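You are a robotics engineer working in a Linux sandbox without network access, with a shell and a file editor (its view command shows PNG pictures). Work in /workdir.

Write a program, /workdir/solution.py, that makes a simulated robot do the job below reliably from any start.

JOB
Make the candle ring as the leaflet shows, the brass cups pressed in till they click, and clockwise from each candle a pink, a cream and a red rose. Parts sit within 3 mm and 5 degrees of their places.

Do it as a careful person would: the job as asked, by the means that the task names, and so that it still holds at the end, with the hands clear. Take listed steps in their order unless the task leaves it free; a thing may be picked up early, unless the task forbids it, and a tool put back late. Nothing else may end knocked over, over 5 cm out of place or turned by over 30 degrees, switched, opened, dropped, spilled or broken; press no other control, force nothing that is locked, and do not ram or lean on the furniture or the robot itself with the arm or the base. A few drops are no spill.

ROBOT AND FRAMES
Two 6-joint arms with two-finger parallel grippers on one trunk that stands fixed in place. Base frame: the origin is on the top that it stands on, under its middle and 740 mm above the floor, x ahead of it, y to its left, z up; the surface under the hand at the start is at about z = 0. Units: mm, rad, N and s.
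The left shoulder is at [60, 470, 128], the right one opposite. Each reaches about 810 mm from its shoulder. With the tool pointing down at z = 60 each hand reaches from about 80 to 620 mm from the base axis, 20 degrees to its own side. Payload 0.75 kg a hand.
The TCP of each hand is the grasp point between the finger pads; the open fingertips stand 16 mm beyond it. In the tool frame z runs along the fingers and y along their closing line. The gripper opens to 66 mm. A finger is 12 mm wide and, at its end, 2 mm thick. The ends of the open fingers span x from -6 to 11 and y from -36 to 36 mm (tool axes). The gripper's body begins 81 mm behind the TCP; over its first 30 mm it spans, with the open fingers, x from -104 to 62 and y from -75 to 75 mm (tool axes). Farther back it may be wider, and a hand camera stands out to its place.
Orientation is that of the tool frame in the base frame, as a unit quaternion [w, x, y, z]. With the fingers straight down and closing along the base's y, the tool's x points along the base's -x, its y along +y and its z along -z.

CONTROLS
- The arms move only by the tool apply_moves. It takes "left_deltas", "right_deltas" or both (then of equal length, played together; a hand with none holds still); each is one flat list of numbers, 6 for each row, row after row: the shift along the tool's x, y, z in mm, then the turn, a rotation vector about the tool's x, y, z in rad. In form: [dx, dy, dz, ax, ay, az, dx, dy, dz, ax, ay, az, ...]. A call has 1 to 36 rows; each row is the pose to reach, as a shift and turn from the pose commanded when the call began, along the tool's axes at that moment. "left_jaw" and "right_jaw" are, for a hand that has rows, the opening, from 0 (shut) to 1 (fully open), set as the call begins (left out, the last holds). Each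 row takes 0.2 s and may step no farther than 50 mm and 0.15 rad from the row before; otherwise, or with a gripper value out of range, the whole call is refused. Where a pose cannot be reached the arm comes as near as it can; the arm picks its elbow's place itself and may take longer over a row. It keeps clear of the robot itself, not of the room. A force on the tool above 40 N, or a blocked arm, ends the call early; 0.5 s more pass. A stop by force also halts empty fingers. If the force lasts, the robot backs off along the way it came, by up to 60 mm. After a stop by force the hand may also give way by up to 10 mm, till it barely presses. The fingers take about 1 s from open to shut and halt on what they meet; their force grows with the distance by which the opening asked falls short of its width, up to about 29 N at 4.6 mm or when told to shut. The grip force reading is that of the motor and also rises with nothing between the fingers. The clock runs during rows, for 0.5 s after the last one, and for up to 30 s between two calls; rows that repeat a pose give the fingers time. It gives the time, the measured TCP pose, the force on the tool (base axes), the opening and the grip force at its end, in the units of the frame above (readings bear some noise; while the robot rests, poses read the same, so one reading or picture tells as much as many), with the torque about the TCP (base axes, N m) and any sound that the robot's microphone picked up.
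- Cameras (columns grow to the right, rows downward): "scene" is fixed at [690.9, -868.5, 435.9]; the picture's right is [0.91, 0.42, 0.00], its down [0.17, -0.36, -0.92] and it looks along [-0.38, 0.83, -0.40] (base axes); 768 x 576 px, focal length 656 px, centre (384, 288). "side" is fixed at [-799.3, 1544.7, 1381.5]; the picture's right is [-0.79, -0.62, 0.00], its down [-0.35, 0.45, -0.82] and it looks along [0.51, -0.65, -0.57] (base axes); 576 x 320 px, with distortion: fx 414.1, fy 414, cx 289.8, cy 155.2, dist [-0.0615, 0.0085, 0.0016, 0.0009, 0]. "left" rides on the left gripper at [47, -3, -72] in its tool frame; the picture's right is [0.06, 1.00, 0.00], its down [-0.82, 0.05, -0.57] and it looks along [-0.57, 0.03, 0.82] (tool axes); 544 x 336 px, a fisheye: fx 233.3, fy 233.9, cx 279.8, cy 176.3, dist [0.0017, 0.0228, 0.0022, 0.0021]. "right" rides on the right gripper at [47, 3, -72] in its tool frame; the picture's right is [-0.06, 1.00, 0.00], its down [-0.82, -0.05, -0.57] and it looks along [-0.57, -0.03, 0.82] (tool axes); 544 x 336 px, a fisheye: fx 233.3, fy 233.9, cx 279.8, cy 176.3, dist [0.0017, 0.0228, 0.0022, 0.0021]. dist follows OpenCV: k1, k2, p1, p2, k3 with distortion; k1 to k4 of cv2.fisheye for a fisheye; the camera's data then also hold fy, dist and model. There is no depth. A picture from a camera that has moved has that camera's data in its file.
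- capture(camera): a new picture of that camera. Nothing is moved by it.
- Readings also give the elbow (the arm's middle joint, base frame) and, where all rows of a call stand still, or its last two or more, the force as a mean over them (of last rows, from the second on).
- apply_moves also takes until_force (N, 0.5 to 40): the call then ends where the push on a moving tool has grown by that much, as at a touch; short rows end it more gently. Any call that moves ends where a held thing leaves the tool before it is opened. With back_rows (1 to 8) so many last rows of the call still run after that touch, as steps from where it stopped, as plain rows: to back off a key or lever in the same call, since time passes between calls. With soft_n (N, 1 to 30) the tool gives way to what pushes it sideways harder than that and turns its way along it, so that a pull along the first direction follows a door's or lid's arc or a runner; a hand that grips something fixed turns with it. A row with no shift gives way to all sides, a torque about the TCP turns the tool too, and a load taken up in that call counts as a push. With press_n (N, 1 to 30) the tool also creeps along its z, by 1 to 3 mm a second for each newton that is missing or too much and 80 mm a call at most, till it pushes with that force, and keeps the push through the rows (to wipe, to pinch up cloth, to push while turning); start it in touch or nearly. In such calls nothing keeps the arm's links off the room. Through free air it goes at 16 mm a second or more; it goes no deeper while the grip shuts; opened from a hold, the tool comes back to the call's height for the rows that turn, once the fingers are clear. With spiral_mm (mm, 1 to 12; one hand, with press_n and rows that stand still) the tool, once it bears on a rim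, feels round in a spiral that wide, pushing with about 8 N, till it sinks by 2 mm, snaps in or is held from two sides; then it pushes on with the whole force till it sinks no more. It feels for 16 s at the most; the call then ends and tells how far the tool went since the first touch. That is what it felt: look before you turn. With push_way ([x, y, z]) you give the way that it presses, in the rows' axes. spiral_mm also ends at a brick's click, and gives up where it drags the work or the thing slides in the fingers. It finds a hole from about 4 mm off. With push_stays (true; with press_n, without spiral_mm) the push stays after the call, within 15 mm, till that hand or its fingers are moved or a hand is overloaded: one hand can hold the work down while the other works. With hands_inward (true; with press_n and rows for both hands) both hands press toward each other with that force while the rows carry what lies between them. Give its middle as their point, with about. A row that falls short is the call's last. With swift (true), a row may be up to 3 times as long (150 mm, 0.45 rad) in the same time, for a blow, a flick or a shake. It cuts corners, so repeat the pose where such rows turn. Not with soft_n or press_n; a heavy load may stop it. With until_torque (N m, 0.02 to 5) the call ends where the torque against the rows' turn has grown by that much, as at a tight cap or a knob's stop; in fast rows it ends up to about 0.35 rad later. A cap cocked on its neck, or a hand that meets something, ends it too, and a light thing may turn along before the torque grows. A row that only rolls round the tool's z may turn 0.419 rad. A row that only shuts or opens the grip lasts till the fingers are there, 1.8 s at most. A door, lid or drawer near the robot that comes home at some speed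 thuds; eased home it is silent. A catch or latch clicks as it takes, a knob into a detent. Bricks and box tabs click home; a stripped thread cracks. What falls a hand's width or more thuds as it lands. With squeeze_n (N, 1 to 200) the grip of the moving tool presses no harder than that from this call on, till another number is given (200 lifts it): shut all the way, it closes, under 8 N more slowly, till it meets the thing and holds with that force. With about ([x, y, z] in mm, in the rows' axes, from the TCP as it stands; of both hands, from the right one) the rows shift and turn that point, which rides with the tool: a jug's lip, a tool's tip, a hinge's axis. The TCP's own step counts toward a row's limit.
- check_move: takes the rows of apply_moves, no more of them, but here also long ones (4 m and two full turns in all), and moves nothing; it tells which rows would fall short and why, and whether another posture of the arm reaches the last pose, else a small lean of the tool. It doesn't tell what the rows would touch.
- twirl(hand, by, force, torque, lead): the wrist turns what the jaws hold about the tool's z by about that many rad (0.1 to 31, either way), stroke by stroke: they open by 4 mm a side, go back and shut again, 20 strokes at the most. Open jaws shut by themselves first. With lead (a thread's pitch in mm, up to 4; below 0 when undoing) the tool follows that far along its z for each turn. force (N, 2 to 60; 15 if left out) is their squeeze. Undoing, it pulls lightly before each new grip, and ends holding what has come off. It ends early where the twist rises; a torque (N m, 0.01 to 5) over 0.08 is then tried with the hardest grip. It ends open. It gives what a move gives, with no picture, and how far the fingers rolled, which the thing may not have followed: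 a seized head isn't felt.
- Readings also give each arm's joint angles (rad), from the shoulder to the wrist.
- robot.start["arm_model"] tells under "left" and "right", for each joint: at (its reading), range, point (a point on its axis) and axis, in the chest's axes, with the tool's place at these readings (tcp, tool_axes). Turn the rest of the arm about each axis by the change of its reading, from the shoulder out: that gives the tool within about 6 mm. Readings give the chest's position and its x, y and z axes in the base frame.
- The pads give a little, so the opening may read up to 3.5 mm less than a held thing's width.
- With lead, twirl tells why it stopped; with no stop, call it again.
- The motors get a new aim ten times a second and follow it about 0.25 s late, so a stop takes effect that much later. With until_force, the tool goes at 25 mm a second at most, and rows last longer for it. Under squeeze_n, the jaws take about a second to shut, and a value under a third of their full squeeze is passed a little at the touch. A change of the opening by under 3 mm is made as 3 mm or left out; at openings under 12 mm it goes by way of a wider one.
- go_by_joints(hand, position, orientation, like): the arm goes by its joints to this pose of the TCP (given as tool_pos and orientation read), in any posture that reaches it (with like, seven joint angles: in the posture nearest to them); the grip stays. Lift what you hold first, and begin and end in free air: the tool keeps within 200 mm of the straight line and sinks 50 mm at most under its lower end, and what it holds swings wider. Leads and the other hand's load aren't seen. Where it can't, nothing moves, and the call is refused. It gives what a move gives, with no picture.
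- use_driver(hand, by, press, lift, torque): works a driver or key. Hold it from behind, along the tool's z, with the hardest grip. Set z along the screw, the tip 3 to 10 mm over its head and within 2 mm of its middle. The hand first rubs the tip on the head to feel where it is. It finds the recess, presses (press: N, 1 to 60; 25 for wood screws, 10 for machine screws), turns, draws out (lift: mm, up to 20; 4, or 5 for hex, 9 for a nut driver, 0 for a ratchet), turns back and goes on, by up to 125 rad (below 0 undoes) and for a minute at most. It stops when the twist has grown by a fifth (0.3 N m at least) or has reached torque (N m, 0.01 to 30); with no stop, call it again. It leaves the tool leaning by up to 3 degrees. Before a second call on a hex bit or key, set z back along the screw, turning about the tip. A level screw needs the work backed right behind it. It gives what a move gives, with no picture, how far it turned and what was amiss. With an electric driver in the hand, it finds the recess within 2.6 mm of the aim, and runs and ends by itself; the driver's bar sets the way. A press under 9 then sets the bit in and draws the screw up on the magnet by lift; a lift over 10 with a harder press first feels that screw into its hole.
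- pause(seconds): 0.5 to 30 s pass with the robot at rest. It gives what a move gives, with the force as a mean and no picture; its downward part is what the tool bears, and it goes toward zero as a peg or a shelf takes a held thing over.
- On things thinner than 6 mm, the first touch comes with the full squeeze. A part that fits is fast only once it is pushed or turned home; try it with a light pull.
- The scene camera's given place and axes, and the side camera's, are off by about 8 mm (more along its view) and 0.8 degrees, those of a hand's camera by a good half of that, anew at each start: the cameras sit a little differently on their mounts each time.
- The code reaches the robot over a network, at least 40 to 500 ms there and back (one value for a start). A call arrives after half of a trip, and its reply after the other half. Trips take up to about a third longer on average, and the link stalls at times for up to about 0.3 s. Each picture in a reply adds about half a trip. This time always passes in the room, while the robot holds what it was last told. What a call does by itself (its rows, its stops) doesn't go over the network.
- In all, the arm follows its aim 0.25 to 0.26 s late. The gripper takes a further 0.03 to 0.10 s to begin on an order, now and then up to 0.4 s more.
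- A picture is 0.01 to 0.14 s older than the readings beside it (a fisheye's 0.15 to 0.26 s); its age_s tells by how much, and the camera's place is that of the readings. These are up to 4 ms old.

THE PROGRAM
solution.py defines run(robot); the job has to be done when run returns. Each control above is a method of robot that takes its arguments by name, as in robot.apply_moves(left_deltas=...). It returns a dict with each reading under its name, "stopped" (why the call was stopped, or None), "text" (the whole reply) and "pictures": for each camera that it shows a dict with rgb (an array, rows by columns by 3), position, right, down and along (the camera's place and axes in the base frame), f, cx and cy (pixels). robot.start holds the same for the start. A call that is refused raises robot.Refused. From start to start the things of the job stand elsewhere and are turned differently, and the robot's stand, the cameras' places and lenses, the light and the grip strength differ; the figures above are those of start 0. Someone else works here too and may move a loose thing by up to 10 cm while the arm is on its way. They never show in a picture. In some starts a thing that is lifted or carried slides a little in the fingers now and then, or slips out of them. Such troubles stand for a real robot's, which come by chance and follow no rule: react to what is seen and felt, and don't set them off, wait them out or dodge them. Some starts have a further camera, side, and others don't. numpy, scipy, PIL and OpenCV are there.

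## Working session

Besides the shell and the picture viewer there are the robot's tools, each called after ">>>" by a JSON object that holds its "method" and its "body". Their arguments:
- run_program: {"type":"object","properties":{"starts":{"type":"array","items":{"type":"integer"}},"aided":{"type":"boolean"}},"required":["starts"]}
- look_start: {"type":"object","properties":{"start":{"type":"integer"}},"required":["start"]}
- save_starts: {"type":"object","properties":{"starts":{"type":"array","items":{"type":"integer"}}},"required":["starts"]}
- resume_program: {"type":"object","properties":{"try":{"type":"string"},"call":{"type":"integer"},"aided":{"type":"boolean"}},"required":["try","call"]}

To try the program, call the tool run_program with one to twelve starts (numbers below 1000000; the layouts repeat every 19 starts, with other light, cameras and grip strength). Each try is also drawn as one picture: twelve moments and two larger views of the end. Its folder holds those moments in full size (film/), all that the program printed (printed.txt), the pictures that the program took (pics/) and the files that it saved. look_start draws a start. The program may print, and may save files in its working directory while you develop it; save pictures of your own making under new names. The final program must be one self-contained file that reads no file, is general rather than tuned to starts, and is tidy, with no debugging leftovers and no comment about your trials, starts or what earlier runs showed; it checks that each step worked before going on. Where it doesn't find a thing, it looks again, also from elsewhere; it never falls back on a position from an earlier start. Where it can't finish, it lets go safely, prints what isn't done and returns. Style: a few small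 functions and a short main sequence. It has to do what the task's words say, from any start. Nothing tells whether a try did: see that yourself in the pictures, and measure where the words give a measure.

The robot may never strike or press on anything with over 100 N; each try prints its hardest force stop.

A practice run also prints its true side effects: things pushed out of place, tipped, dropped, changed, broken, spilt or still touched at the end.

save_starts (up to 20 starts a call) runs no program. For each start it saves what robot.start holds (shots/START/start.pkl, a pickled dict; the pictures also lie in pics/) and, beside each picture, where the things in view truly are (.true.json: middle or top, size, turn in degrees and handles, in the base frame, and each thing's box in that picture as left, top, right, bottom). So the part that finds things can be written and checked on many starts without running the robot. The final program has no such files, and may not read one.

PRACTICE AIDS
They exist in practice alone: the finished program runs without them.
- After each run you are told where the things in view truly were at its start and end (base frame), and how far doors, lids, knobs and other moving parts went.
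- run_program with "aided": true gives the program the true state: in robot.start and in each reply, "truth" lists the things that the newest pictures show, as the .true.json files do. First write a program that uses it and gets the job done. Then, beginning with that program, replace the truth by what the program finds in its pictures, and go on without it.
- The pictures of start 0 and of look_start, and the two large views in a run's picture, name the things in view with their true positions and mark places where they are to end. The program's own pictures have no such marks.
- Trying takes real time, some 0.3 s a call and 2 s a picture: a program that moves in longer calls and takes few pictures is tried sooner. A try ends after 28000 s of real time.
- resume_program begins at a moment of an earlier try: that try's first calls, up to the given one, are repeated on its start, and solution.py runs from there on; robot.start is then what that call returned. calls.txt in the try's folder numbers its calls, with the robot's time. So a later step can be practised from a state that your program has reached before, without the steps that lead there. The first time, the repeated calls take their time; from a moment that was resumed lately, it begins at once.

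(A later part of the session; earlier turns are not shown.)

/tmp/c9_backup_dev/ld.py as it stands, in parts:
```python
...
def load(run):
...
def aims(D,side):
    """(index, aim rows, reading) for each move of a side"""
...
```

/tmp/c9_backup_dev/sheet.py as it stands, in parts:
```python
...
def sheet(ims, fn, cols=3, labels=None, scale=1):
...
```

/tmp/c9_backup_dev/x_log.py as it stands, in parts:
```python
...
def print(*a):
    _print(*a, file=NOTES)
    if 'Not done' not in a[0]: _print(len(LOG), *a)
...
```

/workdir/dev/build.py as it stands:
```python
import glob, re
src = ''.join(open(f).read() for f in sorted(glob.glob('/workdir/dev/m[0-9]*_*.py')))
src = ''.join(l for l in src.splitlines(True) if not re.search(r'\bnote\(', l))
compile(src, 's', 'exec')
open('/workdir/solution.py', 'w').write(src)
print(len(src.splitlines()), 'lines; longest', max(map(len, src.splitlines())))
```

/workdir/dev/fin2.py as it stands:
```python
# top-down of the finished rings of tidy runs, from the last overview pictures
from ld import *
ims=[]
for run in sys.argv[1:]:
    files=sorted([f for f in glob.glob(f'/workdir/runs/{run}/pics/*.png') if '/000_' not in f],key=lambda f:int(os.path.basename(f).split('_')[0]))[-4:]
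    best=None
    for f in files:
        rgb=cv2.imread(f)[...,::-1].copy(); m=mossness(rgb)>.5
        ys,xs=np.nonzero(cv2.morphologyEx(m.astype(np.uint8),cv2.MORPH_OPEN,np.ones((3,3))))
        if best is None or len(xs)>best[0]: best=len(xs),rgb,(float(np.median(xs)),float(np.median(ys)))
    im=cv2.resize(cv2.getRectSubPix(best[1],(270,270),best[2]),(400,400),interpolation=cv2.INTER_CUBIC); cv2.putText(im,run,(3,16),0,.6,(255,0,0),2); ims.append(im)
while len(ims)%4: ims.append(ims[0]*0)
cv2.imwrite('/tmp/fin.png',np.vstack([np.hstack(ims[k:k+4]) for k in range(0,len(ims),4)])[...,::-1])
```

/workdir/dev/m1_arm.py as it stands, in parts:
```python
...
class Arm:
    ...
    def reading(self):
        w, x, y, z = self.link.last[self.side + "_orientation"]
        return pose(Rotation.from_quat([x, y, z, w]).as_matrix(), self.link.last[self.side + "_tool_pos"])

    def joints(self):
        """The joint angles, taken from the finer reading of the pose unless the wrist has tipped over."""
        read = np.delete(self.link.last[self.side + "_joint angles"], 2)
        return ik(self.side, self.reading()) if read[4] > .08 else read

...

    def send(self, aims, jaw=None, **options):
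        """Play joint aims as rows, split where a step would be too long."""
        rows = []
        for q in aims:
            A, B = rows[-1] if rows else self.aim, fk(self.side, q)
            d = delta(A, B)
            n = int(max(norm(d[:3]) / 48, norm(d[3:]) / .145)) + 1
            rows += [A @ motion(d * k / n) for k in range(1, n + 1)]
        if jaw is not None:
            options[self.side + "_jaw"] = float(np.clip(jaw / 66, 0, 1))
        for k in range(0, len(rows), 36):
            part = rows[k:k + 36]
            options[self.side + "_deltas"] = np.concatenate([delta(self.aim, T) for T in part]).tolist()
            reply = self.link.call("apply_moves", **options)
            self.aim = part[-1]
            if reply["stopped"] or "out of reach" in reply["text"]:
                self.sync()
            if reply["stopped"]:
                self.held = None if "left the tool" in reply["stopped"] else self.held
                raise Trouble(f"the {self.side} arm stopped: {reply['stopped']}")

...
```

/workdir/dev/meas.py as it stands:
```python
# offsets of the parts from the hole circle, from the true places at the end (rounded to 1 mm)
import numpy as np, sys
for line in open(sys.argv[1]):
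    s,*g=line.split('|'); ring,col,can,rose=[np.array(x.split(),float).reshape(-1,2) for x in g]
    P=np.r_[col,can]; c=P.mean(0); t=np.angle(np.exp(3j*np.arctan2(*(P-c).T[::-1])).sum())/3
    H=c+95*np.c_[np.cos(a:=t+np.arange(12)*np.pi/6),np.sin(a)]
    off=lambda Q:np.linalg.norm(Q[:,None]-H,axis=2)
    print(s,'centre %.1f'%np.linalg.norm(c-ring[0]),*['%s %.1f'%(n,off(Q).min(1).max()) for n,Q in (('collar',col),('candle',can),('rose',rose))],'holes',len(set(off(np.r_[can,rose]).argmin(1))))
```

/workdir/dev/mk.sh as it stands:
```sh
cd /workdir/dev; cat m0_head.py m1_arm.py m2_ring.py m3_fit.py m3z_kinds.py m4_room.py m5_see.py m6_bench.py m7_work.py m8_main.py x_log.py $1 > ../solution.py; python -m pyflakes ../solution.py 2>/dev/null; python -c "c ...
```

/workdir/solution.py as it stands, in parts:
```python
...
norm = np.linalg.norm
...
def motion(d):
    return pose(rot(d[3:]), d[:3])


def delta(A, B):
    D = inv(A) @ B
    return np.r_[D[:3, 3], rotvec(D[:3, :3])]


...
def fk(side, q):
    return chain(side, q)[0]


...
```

>>> {"method": "resume_program", "body": {"try": "034_start71", "call": 411}}

```text
start 71: the program ran to its end; ended at 740 s after 0 calls; force stops 0; side effects: ring leaves is still touched; picture: runs/035_start71/film.png
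truly, at the start (base frame, mm): moss ring middle [379.0, 10.0, 18.0], turned 80.0 degrees; leaf collar middle [133.0, -46.0, 8.0], turned -65.0 degrees; candle middle [401.0, -244.0, 61.0], turned -92.0 degrees; leaf collar middle [231.0, -234.0, 8.0], turned -13.0 degrees; candle middle [399.0, -312.0, 61.0], turned -92.0 degrees; leaf collar middle [127.0, -343.0, 8.0], turned -57.0 degrees; candle middle [397.0, -379.0, 61.0], turned -92.0 degrees; rose head middle [336.0, 339.0, 47.0], turned -160.0 degrees; rose head middle [255.0, 377.0, 26.0], turned 149.0 degrees; rose head middle [127.0, 139.0, 22.0], turned 26.0 degrees; rose head middle [260.0, 190.0, 47.0], turned 123.0 degrees; rose head middle [461.0, 286.0, 22.0], turned 159.0 degrees; rose head middle [411.0, 426.0, 22.0], turned 96.0 degrees; rose head middle [490.0, 208.0, 22.0], turned 79.0 degrees; rose head middle [183.0, 240.0, 22.0], turned -36.0 degrees; rose head middle [103.0, 281.0, 22.0], turned -3.0 degrees
truly, at the end (base frame, mm): moss ring middle [379.0, 10.0, 18.0], turned 80.0 degrees; leaf collar middle [412.0, -80.0, 44.0], turned -10.0 degrees; candle middle [401.0, -244.0, 61.0], turned -92.0 degrees; leaf collar middle [440.0, 83.0, 44.0], turned 13.0 degrees; candle middle [399.0, -312.0, 61.0], turned -92.0 degrees; leaf collar middle [86.0, -69.0, 244.0], turned 99.0 degrees; candle middle [397.0, -379.0, 61.0], turned -92.0 degrees; rose head middle [336.0, 339.0, 47.0], turned -160.0 degrees; rose head middle [255.0, 377.0, 26.0], turned 149.0 degrees; rose head middle [127.0, 139.0, 22.0], turned 26.0 degrees; rose head middle [260.0, 190.0, 47.0], turned 123.0 degrees; rose head middle [461.0, 286.0, 22.0], turned 159.0 degrees; rose head middle [411.0, 426.0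, 22.0], turned 96.0 degrees; rose head middle [490.0, 208.0, 22.0], turned 79.0 degrees; rose head middle [183.0, 240.0, 22.0], turned -36.0 degrees; rose head middle [103.0, 281.0, 22.0], turned -3.0 degrees
time: 740.2
left_tool_pos: [293.2, 398.7, 269.5]
left_orientation: [0.009, 0.026, 1.0, -0.008]
left_ft_force: [0.8, -0.3, 1.0]
left_moment: [-0.02, -0.01, -0.02]
left_finger_gap: 47.3
left_finger_force: 0.1
left_joint angles: [0.288, -0.384, 0.0, 1.819, 0.01, 1.686, 0.236]
left_elbow: [5.0, 486.1, 428.0]
right_tool_pos: [101.1, -62.6, 257.5]
right_orientation: [0.141, 0.803, 0.001, -0.578]
right_ft_force: [-5.7, -9.2, -0.4]
right_moment: [0.05, -0.12, -0.17]
right_finger_gap: 33.1
right_finger_force: 13.6
right_joint angles: [1.107, 0.553, 0.0, 1.136, 1.107, 2.189, -1.714]
right_elbow: [153.0, -284.1, 352.0]
right hand out of reach, approached as far as the arm can: row 24 (row 24: joint 5 at its end (1 is at the shoulder); short by 4.0 mm and 0.052 rad)
right joints allow a turn about the tool's z of: [4.712, -1.222]
chest position: [0.1, -0.0, 128.0]
chest axes: [[1.0, 0.0, 0.0], [0.0, 1.0, 0.0], [0.0, 0.0, 1.0]]
```

```bash
cd /workdir; cp dev/old/solution_034.py solution.py
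```

```text
(no output)
```

```bash
cd /workdir/dev; python - <<'E'
s=open('m1_arm.py').read()
a,b=s.index('    def send('),s.index('            if reply["stopped"] or "out of reach"')
s=s[:a]+'''    def send(self, aims, jaw=None, **options):
        """Play joint aims as rows, split where a step would be too long."""
        stops = [fk(self.side, q) for q in aims]
        if jaw is not None:
            options[self.side + "_jaw"] = float(np.clip(jaw / 66, 0, 1))
        while stops:
            rows = [self.aim]
            while stops and len(rows) <= 36:
                d = delta(rows[-1], stops[0])
                n = int(max(norm(d[:3]) / 48, norm(d[3:]) / .145)) + 1
                rows.append(rows[-1] @ motion(d / n) if n > 1 else stops.pop(0))
            options[self.side + "_deltas"] = np.concatenate([delta(self.aim, T) for T in rows[1:]]).tolist()
            reply = self.link.call("apply_moves", **options)
            self.aim = rows[-1]
'''+s[b:]
open('m1_arm.py','w').write(s)
E
sed -n '/def send/,/def aim_for/p' m1_arm.py; cat > e18.py <<'E'
from ld import *
D=load('033_start57'); a=D['arm']['right']; rng=np.random.default_rng(0); calls=[]
a.link.last=D['start']; a.aim=a.reading(); a.held=None
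def call(name,**k):
    if name=='apply_moves':
        R=[np.eye(4)]+[motion(d) for d in np.reshape(k['right_deltas'],(-1,6))]; st=np.array([delta(x,y) for x,y in zip(R,R[1:])])
        calls.append((len(R)-1,norm(st[:,:3],axis=1).max(),norm(st[:,3:],axis=1).max()))
    return dict(stopped=None,text='out of reach' if len(calls)==1 else '')
a.link.call=call; q=a.joints(); aims=[q+rng.normal(size=6)*.25 for _ in range(25)]
a.send(aims); print(np.array(calls), abs(a.aim-fk('right',aims[-1])).max())
E
python e18.py; python build.py; cp ../solution.py old/solution_036.py; diff old/solution_034.py ../solution.py | wc -l
```

```text
    def send(self, aims, jaw=None, **options):
        """Play joint aims as rows, split where a step would be too long."""
        stops = [fk(self.side, q) for q in aims]
        if jaw is not None:
            options[self.side + "_jaw"] = float(np.clip(jaw / 66, 0, 1))
        while stops:
            rows = [self.aim]
            while stops and len(rows) <= 36:
                d = delta(rows[-1], stops[0])
                n = int(max(norm(d[:3]) / 48, norm(d[3:]) / .145)) + 1
                rows.append(rows[-1] @ motion(d / n) if n > 1 else stops.pop(0))
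            options[self.side + "_deltas"] = np.concatenate([delta(self.aim, T) for T in rows[1:]]).tolist()
            reply = self.link.call("apply_moves", **options)
            self.aim = rows[-1]
            if reply["stopped"] or "out of reach" in reply["text"]:
                self.sync()
            if reply["stopped"]:
                self.held = None if "left the tool" in reply["stopped"] else self.held
                raise Trouble(f"the {self.side} arm stopped: {reply['stopped']}")

    def aim_for(self, q, way):
[[36.   47.92  0.13]
 [36.   46.72  0.14]
 [36.   47.67  0.14]
 [36.   47.54  0.14]
 [ 7.   47.54  0.13]] 0.0
1490 lines; longest 158
25
```

>>> {"method": "run_program", "body": {"starts": [81,82,83,84,85,86,87,88,89,90]}}

```text
start 81: the program ran to its end; ended at 2618 s after 1356 calls; force stops 0; side effects: none; picture: runs/036_start81/film.png
truly, at the start (base frame, mm): moss ring middle [369.0, -33.0, 18.0], turned -89.0 degrees; leaf collar middle [175.0, -14.0, 8.0], turned -94.0 degrees; candle middle [429.0, -207.0, 61.0], turned -90.0 degrees; leaf collar middle [160.0, -229.0, 8.0], turned -54.0 degrees; candle middle [429.0, -275.0, 61.0], turned -90.0 degrees; leaf collar middle [45.0, -306.0, 8.0], turned -72.0 degrees; candle middle [429.0, -343.0, 61.0], turned -90.0 degrees; rose head middle [337.0, 265.0, 47.0], turned -90.0 degrees; rose head middle [310.0, 447.0, 22.0], turned -129.0 degrees; rose head middle [401.0, 407.0, 22.0], turned 170.0 degrees; rose head middle [93.0, 119.0, 22.0], turned 72.0 degrees; rose head middle [192.0, 174.0, 22.0], turned -16.0 degrees; rose head middle [492.0, 392.0, 22.0], turned -162.0 degrees; rose head middle [446.0, 217.0, 27.0], turned 111.0 degrees; rose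 head middle [488.0, 153.0, 22.0], turned 20.0 degrees; rose head middle [119.0, 287.0, 22.0], turned 122.0 degrees
truly, at the end (base frame, mm): moss ring middle [369.0, -33.0, 18.0], turned -88.0 degrees; leaf collar middle [319.0, 47.0, 44.0], turned -168.0 degrees; candle middle [464.0, -31.0, 96.0], turned -53.0 degrees; leaf collar middle [465.0, -31.0, 44.0], turned -61.0 degrees; candle middle [320.0, 47.0, 96.0], turned -43.0 degrees; leaf collar middle [323.0, -117.0, 44.0], turned 69.0 degrees; candle middle [324.0, -118.0, 96.0], turned -112.0 degrees; rose head middle [372.0, -126.0, 52.0], turned -69.0 degrees; rose head middle [413.0, 49.0, 52.0], turned 59.0 degrees; rose head middle [454.0, -77.0, 52.0], turned 152.0 degrees; rose head middle [284.0, 11.0, 52.0], turned -14.0 degrees; rose head middle [418.0, -112.0, 52.0], turned 136.0 degrees; rose head middle [286.0, -83.0, 52.0], turned 17.0 degrees; rose head middle [448.0, 16.0, 52.0], turned 84.0 degrees; rose head middle [276.0, -36.0, 52.0], turned -16.0 degrees; rose head middle [364.0, 61.0, 52.0], turned 55.0 degrees
Trouble: a cup is not where it was

start 82: the program ran to its end; ended at 2363 s after 1168 calls; force stops 0; side effects: none; picture: runs/036_start82/film.png
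truly, at the start (base frame, mm): moss ring middle [372.0, 2.0, 18.0], turned -85.0 degrees; leaf collar middle [215.0, -428.0, 8.0], turned 91.0 degrees; candle middle [380.0, -191.0, 61.0], turned -77.0 degrees; leaf collar middle [214.0, -243.0, 8.0], turned 97.0 degrees; candle middle [395.0, -257.0, 61.0], turned -77.0 degrees; leaf collar middle [521.0, -295.0, 8.0], turned -90.0 degrees; candle middle [411.0, -323.0, 61.0], turned -77.0 degrees; rose head middle [80.0, 67.0, 22.0], turned 91.0 degrees; rose head middle [129.0, 272.0, 22.0], turned -127.0 degrees; rose head middle [492.0, 217.0, 22.0], turned 15.0 degrees; rose head middle [260.0, 190.0, 47.0], turned 123.0 degrees; rose head middle [478.0, 421.0, 22.0], turned -177.0 degrees; rose head middle [380.0, 441.0, 22.0], turned 85.0 degrees; rose head middle [484.0, 310.0, 22.0], turned -100.0 degrees; rose head middle [185.0, -58.0, 22.0], turned 9.0 degrees; rose head middle [181.0, 148.0, 22.0], turned 164.0 degrees
truly, at the end (base frame, mm): moss ring middle [372.0, 2.0, 18.0], turned -85.0 degrees; leaf collar middle [318.0, 80.0, 44.0], turned 3.0 degrees; candle middle [468.0, 10.0, 96.0], turned -44.0 degrees; leaf collar middle [467.0, 10.0, 44.0], turned 174.0 degrees; candle middle [318.0, 81.0, 96.0], turned 74.0 degrees; leaf collar middle [332.0, -83.0, 44.0], turned -176.0 degrees; candle middle [332.0, -83.0, 96.0], turned -75.0 degrees; rose head middle [286.0, 41.0, 52.0], turned 74.0 degrees; rose head middle [275.0, -5.0, 52.0], turned -16.0 degrees; rose head middle [294.0, -50.0, 52.0], turned 6.0 degrees; rose head middle [378.0, -93.0, 52.0], turned -89.0 degrees; rose head middle [412.0, 90.0, 52.0], turned 15.0 degrees; rose head middle [364.0, 95.0, 52.0], turned 56.0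 degrees; rose head middle [450.0, 55.0, 52.0], turned 75.0 degrees; rose head middle [426.0, -74.0, 52.0], turned 109.0 degrees; rose head middle [460.0, -38.0, 52.0], turned 138.0 degrees

start 83: the program ran to its end; ended at 2883 s after 1528 calls; force stops 0; side effects: none; picture: runs/036_start83/film.png
truly, at the start (base frame, mm): moss ring middle [355.0, -5.0, 18.0], turned -90.0 degrees; leaf collar middle [527.0, -308.0, 8.0], turned 114.0 degrees; candle middle [429.0, -207.0, 61.0], turned -90.0 degrees; leaf collar middle [248.0, -196.0, 8.0], turned -23.0 degrees; candle middle [429.0, -275.0, 61.0], turned -90.0 degrees; leaf collar middle [244.0, -481.0, 8.0], turned 23.0 degrees; candle middle [429.0, -343.0, 61.0], turned -90.0 degrees; rose head middle [448.0, 365.0, 15.0], turned 175.0 degrees; rose head middle [262.0, 340.0, 47.0], turned -19.0 degrees; rose head middle [501.0, 276.0, 22.0], turned -92.0 degrees; rose head middle [260.0, 190.0, 47.0], turned 123.0 degrees; rose head middle [355.0, 458.0, 22.0], turned 23.0 degrees; rose head middle [159.0, 303.0, 22.0], turned -47.0 degrees; rose head middle [498.0, 190.0, 22.0], turned 160.0 degrees; rose head middle [110.0, 169.0, 22.0], turned 3.0 degrees; rose head middle [218.0, 450.0, 22.0], turned -74.0 degrees
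truly, at the end (base frame, mm): moss ring middle [354.0, -7.0, 18.0], turned -91.0 degrees; leaf collar middle [306.0, -88.0, 44.0], turned 88.0 degrees; candle middle [306.0, -88.0, 96.0], turned -9.0 degrees; leaf collar middle [449.0, -8.0, 44.0], turned 38.0 degrees; candle middle [307.0, 75.0, 97.0], turned -87.0 degrees; leaf collar middle [308.0, 77.0, 44.0], turned -35.0 degrees; candle middle [448.0, -8.0, 97.0], turned -124.0 degrees; rose head middle [274.0, 41.0, 52.0], turned 60.0 degrees; rose head middle [258.0, -5.0, 52.0], turned -112.0 degrees; rose head middle [435.0, -55.0, 52.0], turned 123.0 degrees; rose head middle [353.0, -100.0, 52.0], turned -104.0 degrees; rose head middle [404.0, 76.0, 52.0], turned 0.0 degrees; rose head middle [273.0, -53.0, 52.0], turned 2.0 degrees; rose head middle [438.0, 41.0, 52.0], turned 55.0 degrees; rose head middle [399.0, -88.0, 52.0], turned 110.0 degrees; rose head middle [356.0, 90.0, 52.0], turned 92.0 degrees
Trouble: the right arm stopped: stopped in row 7 (right hand): the held thing left the tool; the commanded pose is now the measured one
Trouble: the fingers missed a collar

start 84: the program ran to its end; ended at 2197 s after 1232 calls; force stops 0; side effects: none; picture: runs/036_start84/film.png
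truly, at the start (base frame, mm): moss ring middle [377.0, -36.0, 18.0], turned -86.0 degrees; leaf collar middle [246.0, -442.0, 8.0], turned -4.0 degrees; candle middle [429.0, -207.0, 61.0], turned -90.0 degrees; leaf collar middle [282.0, -253.0, 8.0], turned 166.0 degrees; candle middle [429.0, -275.0, 61.0], turned -90.0 degrees; leaf collar middle [159.0, -322.0, 8.0], turned -135.0 degrees; candle middle [429.0, -343.0, 61.0], turned -90.0 degrees; rose head middle [340.0, 424.0, 22.0], turned 98.0 degrees; rose head middle [162.0, 92.0, 15.0], turned -72.0 degrees; rose head middle [274.0, 101.0, 15.0], turned 107.0 degrees; rose head middle [177.0, -2.0, 22.0], turned -60.0 degrees; rose head middle [92.0, 226.0, 21.0], turned 93.0 degrees; rose head middle [490.0, 449.0, 22.0], turned -30.0 degrees; rose head middle [151.0, 261.0, 21.0], turned 92.0 degrees; rose head middle [485.0, 192.0, 22.0], turned 127.0 degrees; rose head middle [114.0, 327.0, 21.0], turned 69.0 degrees
truly, at the end (base frame, mm): moss ring middle [377.0, -35.0, 18.0], turned -86.0 degrees; leaf collar middle [324.0, 43.0, 44.0], turned -77.0 degrees; candle middle [471.0, -28.0, 96.0], turned -27.0 degrees; leaf collar middle [336.0, -121.0, 44.0], turned -179.0 degrees; candle middle [336.0, -121.0, 96.0], turned 54.0 degrees; leaf collar middle [472.0, -29.0, 44.0], turned 19.0 degrees; candle middle [324.0, 43.0, 96.0], turned -88.0 degrees; rose head middle [293.0, 6.0, 52.0], turned 12.0 degrees; rose head middle [430.0, -116.0, 52.0], turned 92.0 degrees; rose head middle [372.0, 58.0, 52.0], turned 180.0 degrees; rose head middle [383.0, -128.0, 52.0], turned 155.0 degrees; rose head middle [417.0, 49.0, 52.0], turned 117.0 degrees; rose head middle [463.0, -75.0, 52.0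], turned 121.0 degrees; rose head middle [455.0, 16.0, 52.0], turned 43.0 degrees; rose head middle [280.0, -42.0, 52.0], turned -16.0 degrees; rose head middle [297.0, -89.0, 52.0], turned 29.0 degrees

start 85: the program ran to its end; ended at 2677 s after 1361 calls; force stops 0; side effects: none; picture: runs/036_start85/film.png
truly, at the start (base frame, mm): moss ring middle [355.0, -5.0, 18.0], turned -90.0 degrees; leaf collar middle [234.0, -199.0, 8.0], turned -80.0 degrees; candle middle [429.0, -207.0, 61.0], turned -90.0 degrees; leaf collar middle [115.0, -37.0, 8.0], turned 28.0 degrees; candle middle [429.0, -275.0, 61.0], turned -90.0 degrees; leaf collar middle [224.0, -379.0, 8.0], turned -44.0 degrees; candle middle [429.0, -343.0, 61.0], turned -90.0 degrees; rose head middle [337.0, 265.0, 47.0], turned -90.0 degrees; rose head middle [202.0, 453.0, 22.0], turned 0.0 degrees; rose head middle [119.0, 160.0, 22.0], turned 50.0 degrees; rose head middle [287.0, 476.0, 22.0], turned -17.0 degrees; rose head middle [488.0, 383.0, 22.0], turned -2.0 degrees; rose head middle [354.0, 436.0, 21.0], turned -118.0 degrees; rose head middle [476.0, 269.0, 24.0], turned 96.0 degrees; rose head middle [386.0, 155.0, 27.0], turned 39.0 degrees; rose head middle [137.0, 274.0, 22.0], turned 89.0 degrees
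truly, at the end (base frame, mm): moss ring middle [356.0, -4.0, 18.0], turned -90.0 degrees; leaf collar middle [451.0, -4.0, 44.0], turned 76.0 degrees; candle middle [451.0, -4.0, 96.0], turned 30.0 degrees; leaf collar middle [308.0, 79.0, 44.0], turned -83.0 degrees; candle middle [308.0, -85.0, 96.0], turned 36.0 degrees; leaf collar middle [309.0, -86.0, 44.0], turned 178.0 degrees; candle middle [308.0, 79.0, 96.0], turned 41.0 degrees; rose head middle [357.0, -100.0, 52.0], turned -78.0 degrees; rose head middle [403.0, 77.0, 52.0], turned 76.0 degrees; rose head middle [438.0, -49.0, 52.0], turned 122.0 degrees; rose head middle [436.0, 45.0, 52.0], turned 151.0 degrees; rose head middle [401.0, -85.0, 52.0], turned 90.0 degrees; rose head middle [275.0, -51.0, 52.0], turned -89.0 degrees; rose head middle [275.0, 42.0, 52.0], turned 73.0 degrees; rose head middle [261.0, -2.0, 52.0], turned 1.0 degrees; rose head middle [356.0, 91.0, 52.0], turned 56.0 degrees
Trouble: a pink rose is not where it was

start 86: the program ran to its end; ended at 2999 s after 1575 calls; force stops 0; side effects: none; picture: runs/036_start86/film.png
truly, at the start (base frame, mm): moss ring middle [319.0, -35.0, 18.0], turned -98.0 degrees; leaf collar middle [127.0, -135.0, 8.0], turned -84.0 degrees; candle middle [364.0, -253.0, 61.0], turned -90.0 degrees; leaf collar middle [150.0, -346.0, 8.0], turned -44.0 degrees; candle middle [364.0, -321.0, 61.0], turned -90.0 degrees; leaf collar middle [229.0, -486.0, 8.0], turned 77.0 degrees; candle middle [364.0, -389.0, 61.0], turned -90.0 degrees; rose head middle [431.0, 356.0, 22.0], turned 62.0 degrees; rose head middle [354.0, 386.0, 22.0], turned -50.0 degrees; rose head middle [50.0, 221.0, 22.0], turned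 -133.0 degrees; rose head middle [103.0, 317.0, 22.0], turned 135.0 degrees; rose head middle [436.0, 195.0, 22.0], turned 88.0 degrees; rose head middle [262.0, 405.0, 22.0], turned -131.0 degrees; rose head middle [360.0, 290.0, 47.0], turned -24.0 degrees; rose head middle [443.0, 272.0, 22.0], turned 5.0 degrees; rose head middle [210.0, 215.0, 47.0], turned 118.0 degrees
truly, at the end (base frame, mm): moss ring middle [319.0, -34.0, 18.0], turned -98.0 degrees; leaf collar middle [283.0, 54.0, 44.0], turned 177.0 degrees; candle middle [283.0, 55.0, 96.0], turned -154.0 degrees; leaf collar middle [261.0, -109.0, 44.0], turned 137.0 degrees; candle middle [262.0, -109.0, 96.0], turned -131.0 degrees; leaf collar middle [413.0, -46.0, 44.0], turned -42.0 degrees; candle middle [413.0, -47.0, 96.0], turned -96.0 degrees; rose head middle [244.0, 23.0, 52.0], turned 45.0 degrees; rose head middle [354.0, -124.0, 52.0], turned 76.0 degrees; rose head middle [334.0, 61.0, 52.0], turned 47.0 degrees; rose head middle [407.0, 4.0, 52.0], turned 122.0 degrees; rose head middle [224.0, -20.0, 52.0], turned -165.0 degrees; rose head middle [231.0, -70.0, 52.0], turned -3.0 degrees; rose head middle [305.0, -127.0, 52.0], turned -1.0 degrees; rose head middle [375.0, 40.0, 52.0], turned 26.0 degrees; rose head middle [394.0, -90.0, 52.0], turned 93.0 degrees
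Trouble: the fingers missed a collar
Trouble: a cream rose is not where it was

start 87: the program ran to its end; ended at 2320 s after 1241 calls; force stops 0; side effects: none; picture: runs/036_start87/film.png
truly, at the start (base frame, mm): moss ring middle [355.0, -55.0, 18.0], turned -90.0 degrees; leaf collar middle [167.0, -171.0, 8.0], turned 101.0 degrees; candle middle [390.0, -275.0, 61.0], turned -107.0 degrees; leaf collar middle [415.0, -540.0, 8.0], turned -98.0 degrees; candle middle [370.0, -340.0, 61.0], turned -107.0 degrees; leaf collar middle [142.0, -332.0, 8.0], turned 155.0 degrees; candle middle [350.0, -405.0, 61.0], turned -107.0 degrees; rose head middle [495.0, 343.0, 22.0], turned 19.0 degrees; rose head middle [224.0, 290.0, 27.0], turned -74.0 degrees; rose head middle [459.0, 55.0, 15.0], turned 53.0 degrees; rose head middle [286.0, 407.0, 22.0], turned -127.0 degrees; rose head middle [461.0, 242.0, 22.0], turned 179.0 degrees; rose head middle [228.0, 110.0, 15.0], turned 31.0 degrees; rose head middle [394.0, 392.0, 22.0], turned -18.0 degrees; rose head middle [334.0, 142.0, 47.0], turned 47.0 degrees; rose head middle [120.0, 69.0, 22.0], turned 152.0 degrees
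truly, at the end (base frame, mm): moss ring middle [355.0, -55.0, 18.0], turned -90.0 degrees; leaf collar middle [451.0, -55.0, 44.0], turned 143.0 degrees; candle middle [451.0, -55.0, 97.0], turned -6.0 degrees; leaf collar middle [308.0, -137.0, 44.0], turned 83.0 degrees; candle middle [308.0, -137.0, 97.0], turned 36.0 degrees; leaf collar middle [308.0, 28.0, 44.0], turned -54.0 degrees; candle middle [307.0, 27.0, 97.0], turned 40.0 degrees; rose head middle [440.0, -6.0, 52.0], turned 58.0 degrees; rose head middle [262.0, -54.0, 52.0], turned -14.0 degrees; rose head middle [353.0, 40.0, 52.0], turned -165.0 degrees; rose head middle [353.0, -151.0, 52.0], turned 42.0 degrees; rose head middle [402.0, 29.0, 52.0], turned 14.0 degrees; rose head middle [272.0, -100.0, 52.0], turned 28.0 degrees; rose head middle [275.0, -7.0, 52.0], turned 13.0 degrees; rose head middle [404.0, -136.0, 52.0], turned -30.0 degrees; rose head middle [438.0, -101.0, 52.0], turned 126.0 degrees

start 88: the program ran to its end; ended at 2642 s after 1255 calls; force stops 0; side effects: none; picture: runs/036_start88/film.png
truly, at the start (base frame, mm): moss ring middle [346.0, -28.0, 18.0], turned -87.0 degrees; leaf collar middle [133.0, -207.0, 8.0], turned -147.0 degrees; candle middle [419.0, -204.0, 61.0], turned -92.0 degrees; leaf collar middle [535.0, -309.0, 8.0], turned -101.0 degrees; candle middle [416.0, -272.0, 61.0], turned -92.0 degrees; leaf collar middle [206.0, -418.0, 8.0], turned -14.0 degrees; candle middle [413.0, -340.0, 61.0], turned -92.0 degrees; rose head middle [216.0, 159.0, 25.0], turned -55.0 degrees; rose head middle [66.0, 231.0, 22.0], turned 148.0 degrees; rose head middle [535.0, -52.0, 22.0], turned 81.0 degrees; rose head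 middle [283.0, 174.0, 47.0], turned -173.0 degrees; rose head middle [412.0, 263.0, 47.0], turned -164.0 degrees; rose head middle [495.0, 252.0, 22.0], turned 166.0 degrees; rose head middle [354.0, 442.0, 22.0], turned -176.0 degrees; rose head middle [128.0, 51.0, 22.0], turned -166.0 degrees; rose head middle [170.0, 278.0, 22.0], turned -35.0 degrees
truly, at the end (base frame, mm): moss ring middle [348.0, -25.0, 18.0], turned -87.0 degrees; leaf collar middle [442.0, -19.0, 44.0], turned -76.0 degrees; candle middle [306.0, -109.0, 96.0], turned 25.0 degrees; leaf collar middle [305.0, -109.0, 44.0], turned 48.0 degrees; candle middle [296.0, 56.0, 97.0], turned -151.0 degrees; leaf collar middle [297.0, 55.0, 44.0], turned -73.0 degrees; candle middle [443.0, -18.0, 96.0], turned -179.0 degrees; rose head middle [264.0, 18.0, 52.0], turned -1.0 degrees; rose head middle [389.0, 59.0, 52.0], turned 31.0 degrees; rose head middle [435.0, -67.0, 52.0], turned 119.0 degrees; rose head middle [426.0, 27.0, 52.0], turned -17.0 degrees; rose head middle [254.0, -28.0, 52.0], turned -114.0 degrees; rose head middle [343.0, 71.0, 52.0], turned 62.0 degrees; rose head middle [352.0, -121.0, 52.0], turned 27.0 degrees; rose head middle [401.0, -102.0, 52.0], turned 98.0 degrees; rose head middle [267.0, -76.0, 52.0], turned 7.0 degrees

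start 89: the program ran to its end; ended at 2207 s after 1187 calls; force stops 0; side effects: none; picture: runs/036_start89/film.png
truly, at the start (base frame, mm): moss ring middle [340.0, -2.0, 18.0], turned -88.0 degrees; leaf collar middle [279.0, -413.0, 8.0], turned -81.0 degrees; candle middle [429.0, -207.0, 61.0], turned -90.0 degrees; leaf collar middle [281.0, -291.0, 8.0], turned 88.0 degrees; candle middle [429.0, -275.0, 61.0], turned -90.0 degrees; leaf collar middle [56.0, -274.0, 8.0], turned -76.0 degrees; candle middle [429.0, -343.0, 61.0], turned -90.0 degrees; rose head middle [496.0, 235.0, 22.0], turned 87.0 degrees; rose head middle [110.0, 286.0, 22.0], turned 174.0 degrees; rose head middle [414.0, 451.0, 22.0], turned 90.0 degrees; rose head middle [200.0, 210.0, 25.0], turned -61.0 degrees; rose head middle [496.0, 125.0, 22.0], turned -1.0 degrees; rose head middle [210.0, 448.0, 22.0], turned 95.0 degrees; rose head middle [451.0, 339.0, 26.0], turned 124.0 degrees; rose head middle [123.0, -12.0, 22.0], turned -42.0 degrees; rose head middle [312.0, 431.0, 22.0], turned 154.0 degrees
truly, at the end (base frame, mm): moss ring middle [339.0, -2.0, 18.0], turned -88.0 degrees; leaf collar middle [295.0, -86.0, 44.0], turned 143.0 degrees; candle middle [294.0, -86.0, 96.0], turned -26.0 degrees; leaf collar middle [435.0, 1.0, 44.0], turned -121.0 degrees; candle middle [289.0, 79.0, 96.0], turned 81.0 degrees; leaf collar middle [289.0, 79.0, 44.0], turned 163.0 degrees; candle middle [434.0, 1.0, 96.0], turned -136.0 degrees; rose head middle [256.0, 44.0, 52.0], turned 15.0 degrees; rose head middle [383.0, 82.0, 52.0], turned 18.0 degrees; rose head middle [258.0, -51.0, 52.0], turned 14.0 degrees; rose head middle [343.0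, -99.0, 52.0], turned 33.0 degrees; rose head middle [246.0, -6.0, 52.0], turned -13.0 degrees; rose head middle [338.0, 94.0, 52.0], turned 65.0 degrees; rose head middle [421.0, 46.0, 52.0], turned 59.0 degrees; rose head middle [390.0, -85.0, 52.0], turned 99.0 degrees; rose head middle [423.0, -46.0, 52.0], turned 2.0 degrees

start 90: the program ran to its end; ended at 2593 s after 1371 calls; force stops 0; side effects: none; picture: runs/036_start90/film.png
truly, at the start (base frame, mm): moss ring middle [379.0, 10.0, 18.0], turned 80.0 degrees; leaf collar middle [133.0, -46.0, 8.0], turned -65.0 degrees; candle middle [401.0, -244.0, 61.0], turned -92.0 degrees; leaf collar middle [231.0, -234.0, 8.0], turned -13.0 degrees; candle middle [399.0, -312.0, 61.0], turned -92.0 degrees; leaf collar middle [127.0, -343.0, 8.0], turned -57.0 degrees; candle middle [397.0, -379.0, 61.0], turned -92.0 degrees; rose head middle [336.0, 339.0, 47.0], turned -160.0 degrees; rose head middle [255.0, 377.0, 26.0], turned 149.0 degrees; rose head middle [127.0, 139.0, 22.0], turned 26.0 degrees; rose head middle [260.0, 190.0, 47.0], turned 123.0 degrees; rose head middle [461.0, 286.0, 22.0], turned 159.0 degrees; rose head middle [411.0, 426.0, 22.0], turned 96.0 degrees; rose head middle [490.0, 208.0, 22.0], turned 79.0 degrees; rose head middle [183.0, 240.0, 22.0], turned -36.0 degrees; rose head middle [103.0, 281.0, 22.0], turned -3.0 degrees
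truly, at the end (base frame, mm): moss ring middle [379.0, 10.0, 18.0], turned 80.0 degrees; leaf collar middle [411.0, -79.0, 44.0], turned -172.0 degrees; candle middle [285.0, 27.0, 97.0], turned 169.0 degrees; leaf collar middle [441.0, 83.0, 44.0], turned -54.0 degrees; candle middle [411.0, -79.0, 96.0], turned -67.0 degrees; leaf collar middle [286.0, 27.0, 44.0], turned -59.0 degrees; candle middle [440.0, 82.0, 96.0], turned -158.0 degrees; rose head middle [452.0, -52.0, 52.0], turned 31.0 degrees; rose head middle [318.0, -62.0, 52.0], turned 178.0 degrees; rose head middle [307.0, 69.0, 52.0], turned 100.0 degrees; rose head middle [289.0, -21.0, 52.0], turned -149.0 degrees; rose head middle [347.0, 99.0, 52.0], turned 76.0 degrees; rose head middle [471.0, 42.0, 52.0], turned 8.0 degrees; rose head middle [394.0, 102.0, 52.0], turned 28.0 degrees; rose head middle [474.0, -6.0, 52.0], turned 1.0 degrees; rose head middle [361.0, -85.0, 52.0], turned 57.0 degrees
Trouble: the fingers missed a collar
```

```bash
cd /workdir/dev; for s in 81 90; do cmp ../solution.py ../runs/036_start$s/solution.py && echo same as tested $s; done; cat > t036.txt <<'E'
81|369 -33|319 47 465 -31 323 -117|464 -31 320 47 324 -118|372 -126 413 49 454 -77 284 11 418 -112 286 -83 448 16 276 -36 364 61
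82|372 2|318 80 467 10 332 -83|468 10 318 81 332 -83|286 41 275 -5 294 -50 378 -93 412 90 364 95 450 55 426 -74 460 -38
83|354 -7|306 -88 449 -8 308 77|306 -88 307 75 448 -8|274 41 258 -5 435 -55 353 -100 404 76 273 -53 438 41 399 -88 356 90
84|377 -35|324 43 336 -121 472 -29|471 -28 336 -121 324 43|293 6 430 -116 372 58 383 -128 417 49 463 -75 455 16 280 -42 297 -89
85|356 -4|451 -4 308 79 309 -86|451 -4 308 -85 308 79|357 -100 403 77 438 -49 436 45 401 -85 275 -51 275 42 261 -2 356 91
86|319 -34|283 54 261 -109 413 -46|283 55 262 -109 413 -47|244 23 354 -124 334 61 407 4 224 -20 231 -70 305 -127 375 40 394 -90
87|355 -55|451 -55 308 -137 308 28|451 -55 308 -137 307 27|440 -6 262 -54 353 40 353 -151 402 29 272 -100 275 -7 404 -136 438 -101
88|348 -25|442 -19 305 -109 297 55|306 -109 296 56 443 -18|264 18 389 59 435 -67 426 27 254 -28 343 71 352 -121 401 -102 267 -76
89|339 -2|295 -86 435 1 289 79|294 -86 289 79 434 1|256 44 383 82 258 -51 343 -99 246 -6 338 94 421 46 390 -85 423 -46
90|379 10|411 -79 441 83 286 27|285 27 411 -79 440 82|452 -52 318 -62 307 69 289 -21 347 99 471 42 394 102 474 -6 361 -85
E
python meas.py t036.txt; tail -n 5 ../runs/036_start*/printed.txt | cut -c1-170; python fin2.py $(ls ../runs | grep ^036)
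```

```text
same as tested 81
same as tested 90
81 centre 0.8 collar 1.0 candle 0.6 rose 2.9 holes 12
82 centre 0.7 collar 0.7 candle 0.9 rose 2.8 holes 12
83 centre 0.3 collar 1.0 candle 1.2 rose 2.1 holes 12
84 centre 0.5 collar 0.5 candle 1.0 rose 2.5 holes 12
85 centre 0.5 collar 0.8 candle 0.8 rose 2.5 holes 12
86 centre 0.4 collar 0.4 candle 0.9 rose 2.8 holes 12
87 centre 0.5 collar 0.6 candle 1.0 rose 2.8 holes 12
88 centre 1.0 collar 1.1 candle 0.6 rose 2.7 holes 12
89 centre 0.3 collar 0.7 candle 0.6 rose 2.4 holes 12
90 centre 0.2 collar 0.7 candle 0.8 rose 2.6 holes 12
==> ../runs/036_start81/printed.txt <==
Trouble: a cup is not where it was

==> ../runs/036_start82/printed.txt <==

==> ../runs/036_start83/printed.txt <==
Trouble: the right arm stopped: stopped in row 7 (right hand): the held thing left the tool; the commanded pose is now the measured one
Trouble: the fingers missed a collar

==> ../runs/036_start84/printed.txt <==

==> ../runs/036_start85/printed.txt <==
Trouble: a pink rose is not where it was

==> ../runs/036_start86/printed.txt <==
Trouble: the fingers missed a collar
Trouble: a cream rose is not where it was

==> ../runs/036_start87/printed.txt <==

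==> ../runs/036_start88/printed.txt <==

==> ../runs/036_start89/printed.txt <==

==> ../runs/036_start90/printed.txt <==
Trouble: the fingers missed a collar
```

View /tmp/fin.png

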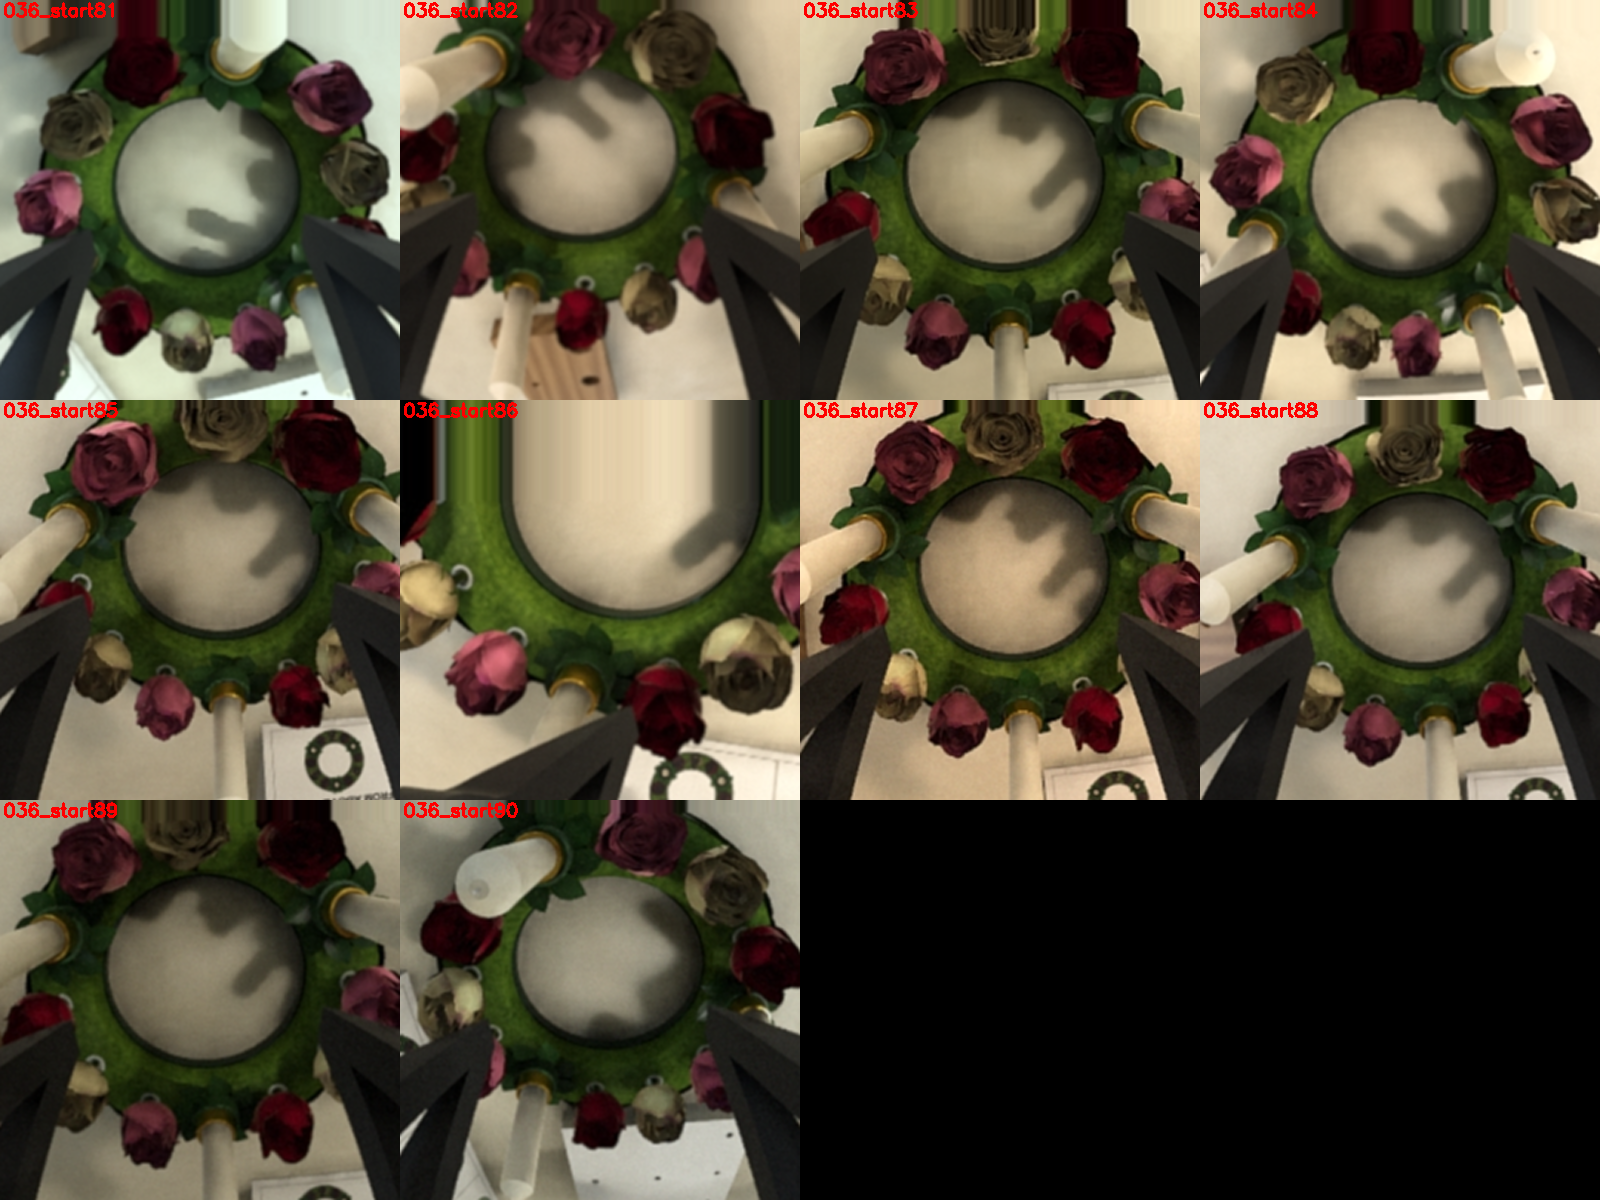

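View /workdir/runs/036_start83/film.png

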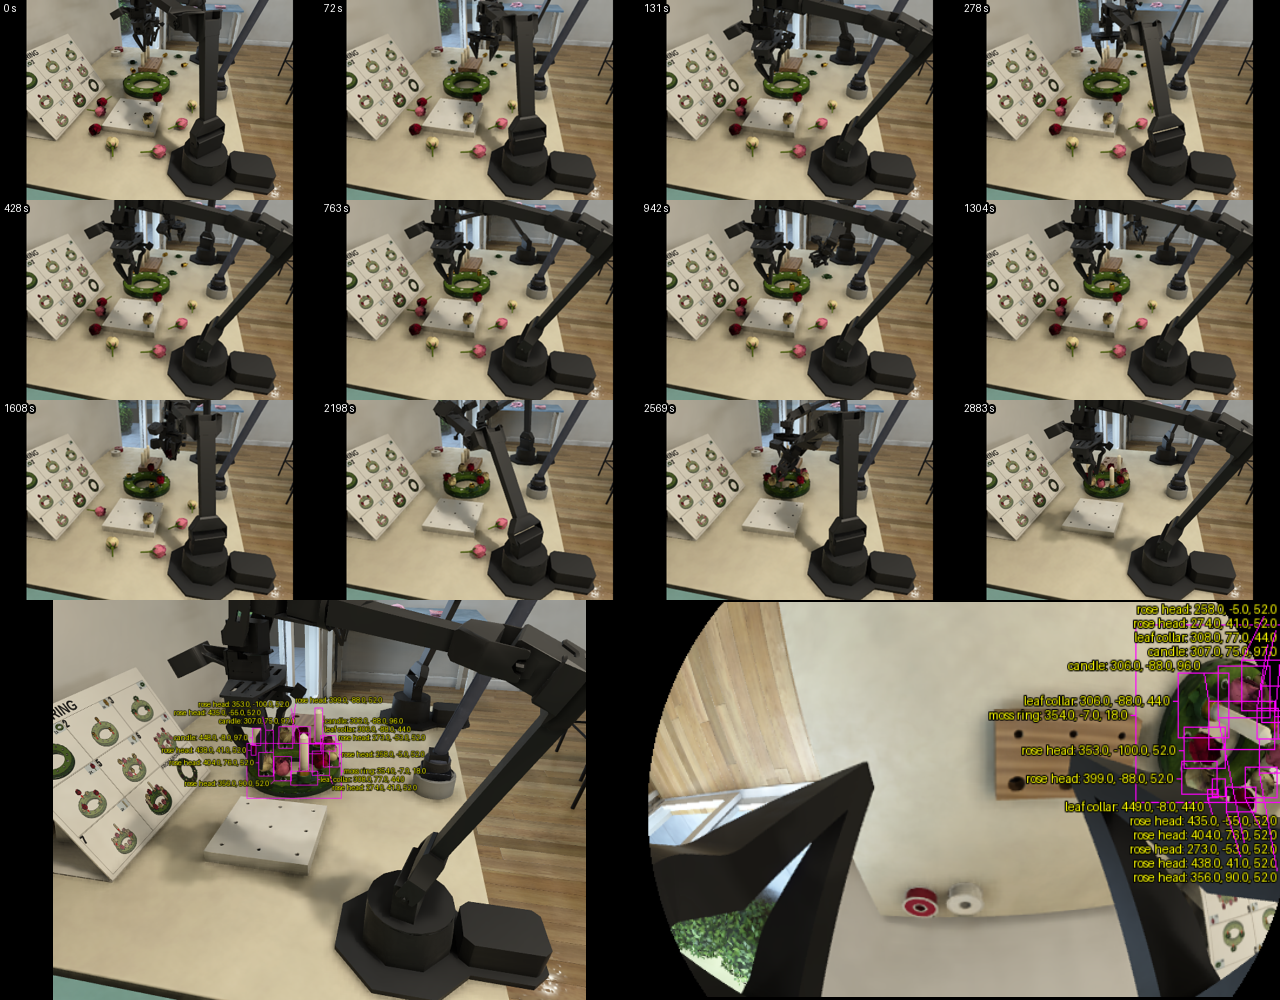

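```bash
cd /workdir/dev; grep -n go_by_joints ../runs/036_start83/calls.txt; cat > e19.py <<'E'
from ld import *
def files(run): return sorted([f for f in glob.glob(f'/workdir/runs/{run}/pics/*.png') if '/000_' not in f],key=lambda f:int(os.path.basename(f).split('_')[0]))
def calls(run): return [(int(w[0]),float(w[1]),w[3]) for l in open(f'/workdir/runs/{run}/calls.txt') if len(w:=l.split())>3]
ims=[];lab=[]
def add(f,t): ims.append(cv2.imread(f)[...,::-1].copy()); lab.append(t+' '+os.path.basename(f)[:-4])
F=files('036_start86')
for f in F[-6:-3]: add(f,'86')
for s in (83,86,90):
    F=files(f'036_start{s}'); side=[f.split('_')[-1][0] for f in F]; S=''.join(side)
    import re
    starts=[m.end()-14 for m in re.finditer(r'l{14,}(?=r{14,})',S)]
    runs=[(m.start(),m.end()) for m in re.finditer(r'l{14,}(?=r{14,})',S)]
    print(s,runs)
    for a,b in runs[1:(3 if s==83 else 2)]:
        for f in (F[a-2],F[a-1]): add(f,str(s))
        # the later survey picture whose camera stood nearest to where the hand had looked
        c=json.load(open(F[a-1][:-3]+'json')); p=np.array(c['position']); p=p+np.array(c['along'])*p[2]/-c['along'][2]*.6
        near=min(F[a:b+20],key=lambda f:norm(np.array(json.load(open(f[:-3]+'json'))['position'])[:2]-p[:2])); add(near,f'{s} after')
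sheet(ims,'/tmp/a.png',3,lab)
E
python e19.py
```

```text
1:1 0.8 s go_by_joints
2:2 1.8 s go_by_joints
139:139 254.9 s go_by_joints
83 [(0, 20), (42, 62), (122, 142)]
86 [(0, 20), (78, 98), (193, 216)]
90 [(0, 20), (96, 116)]
```

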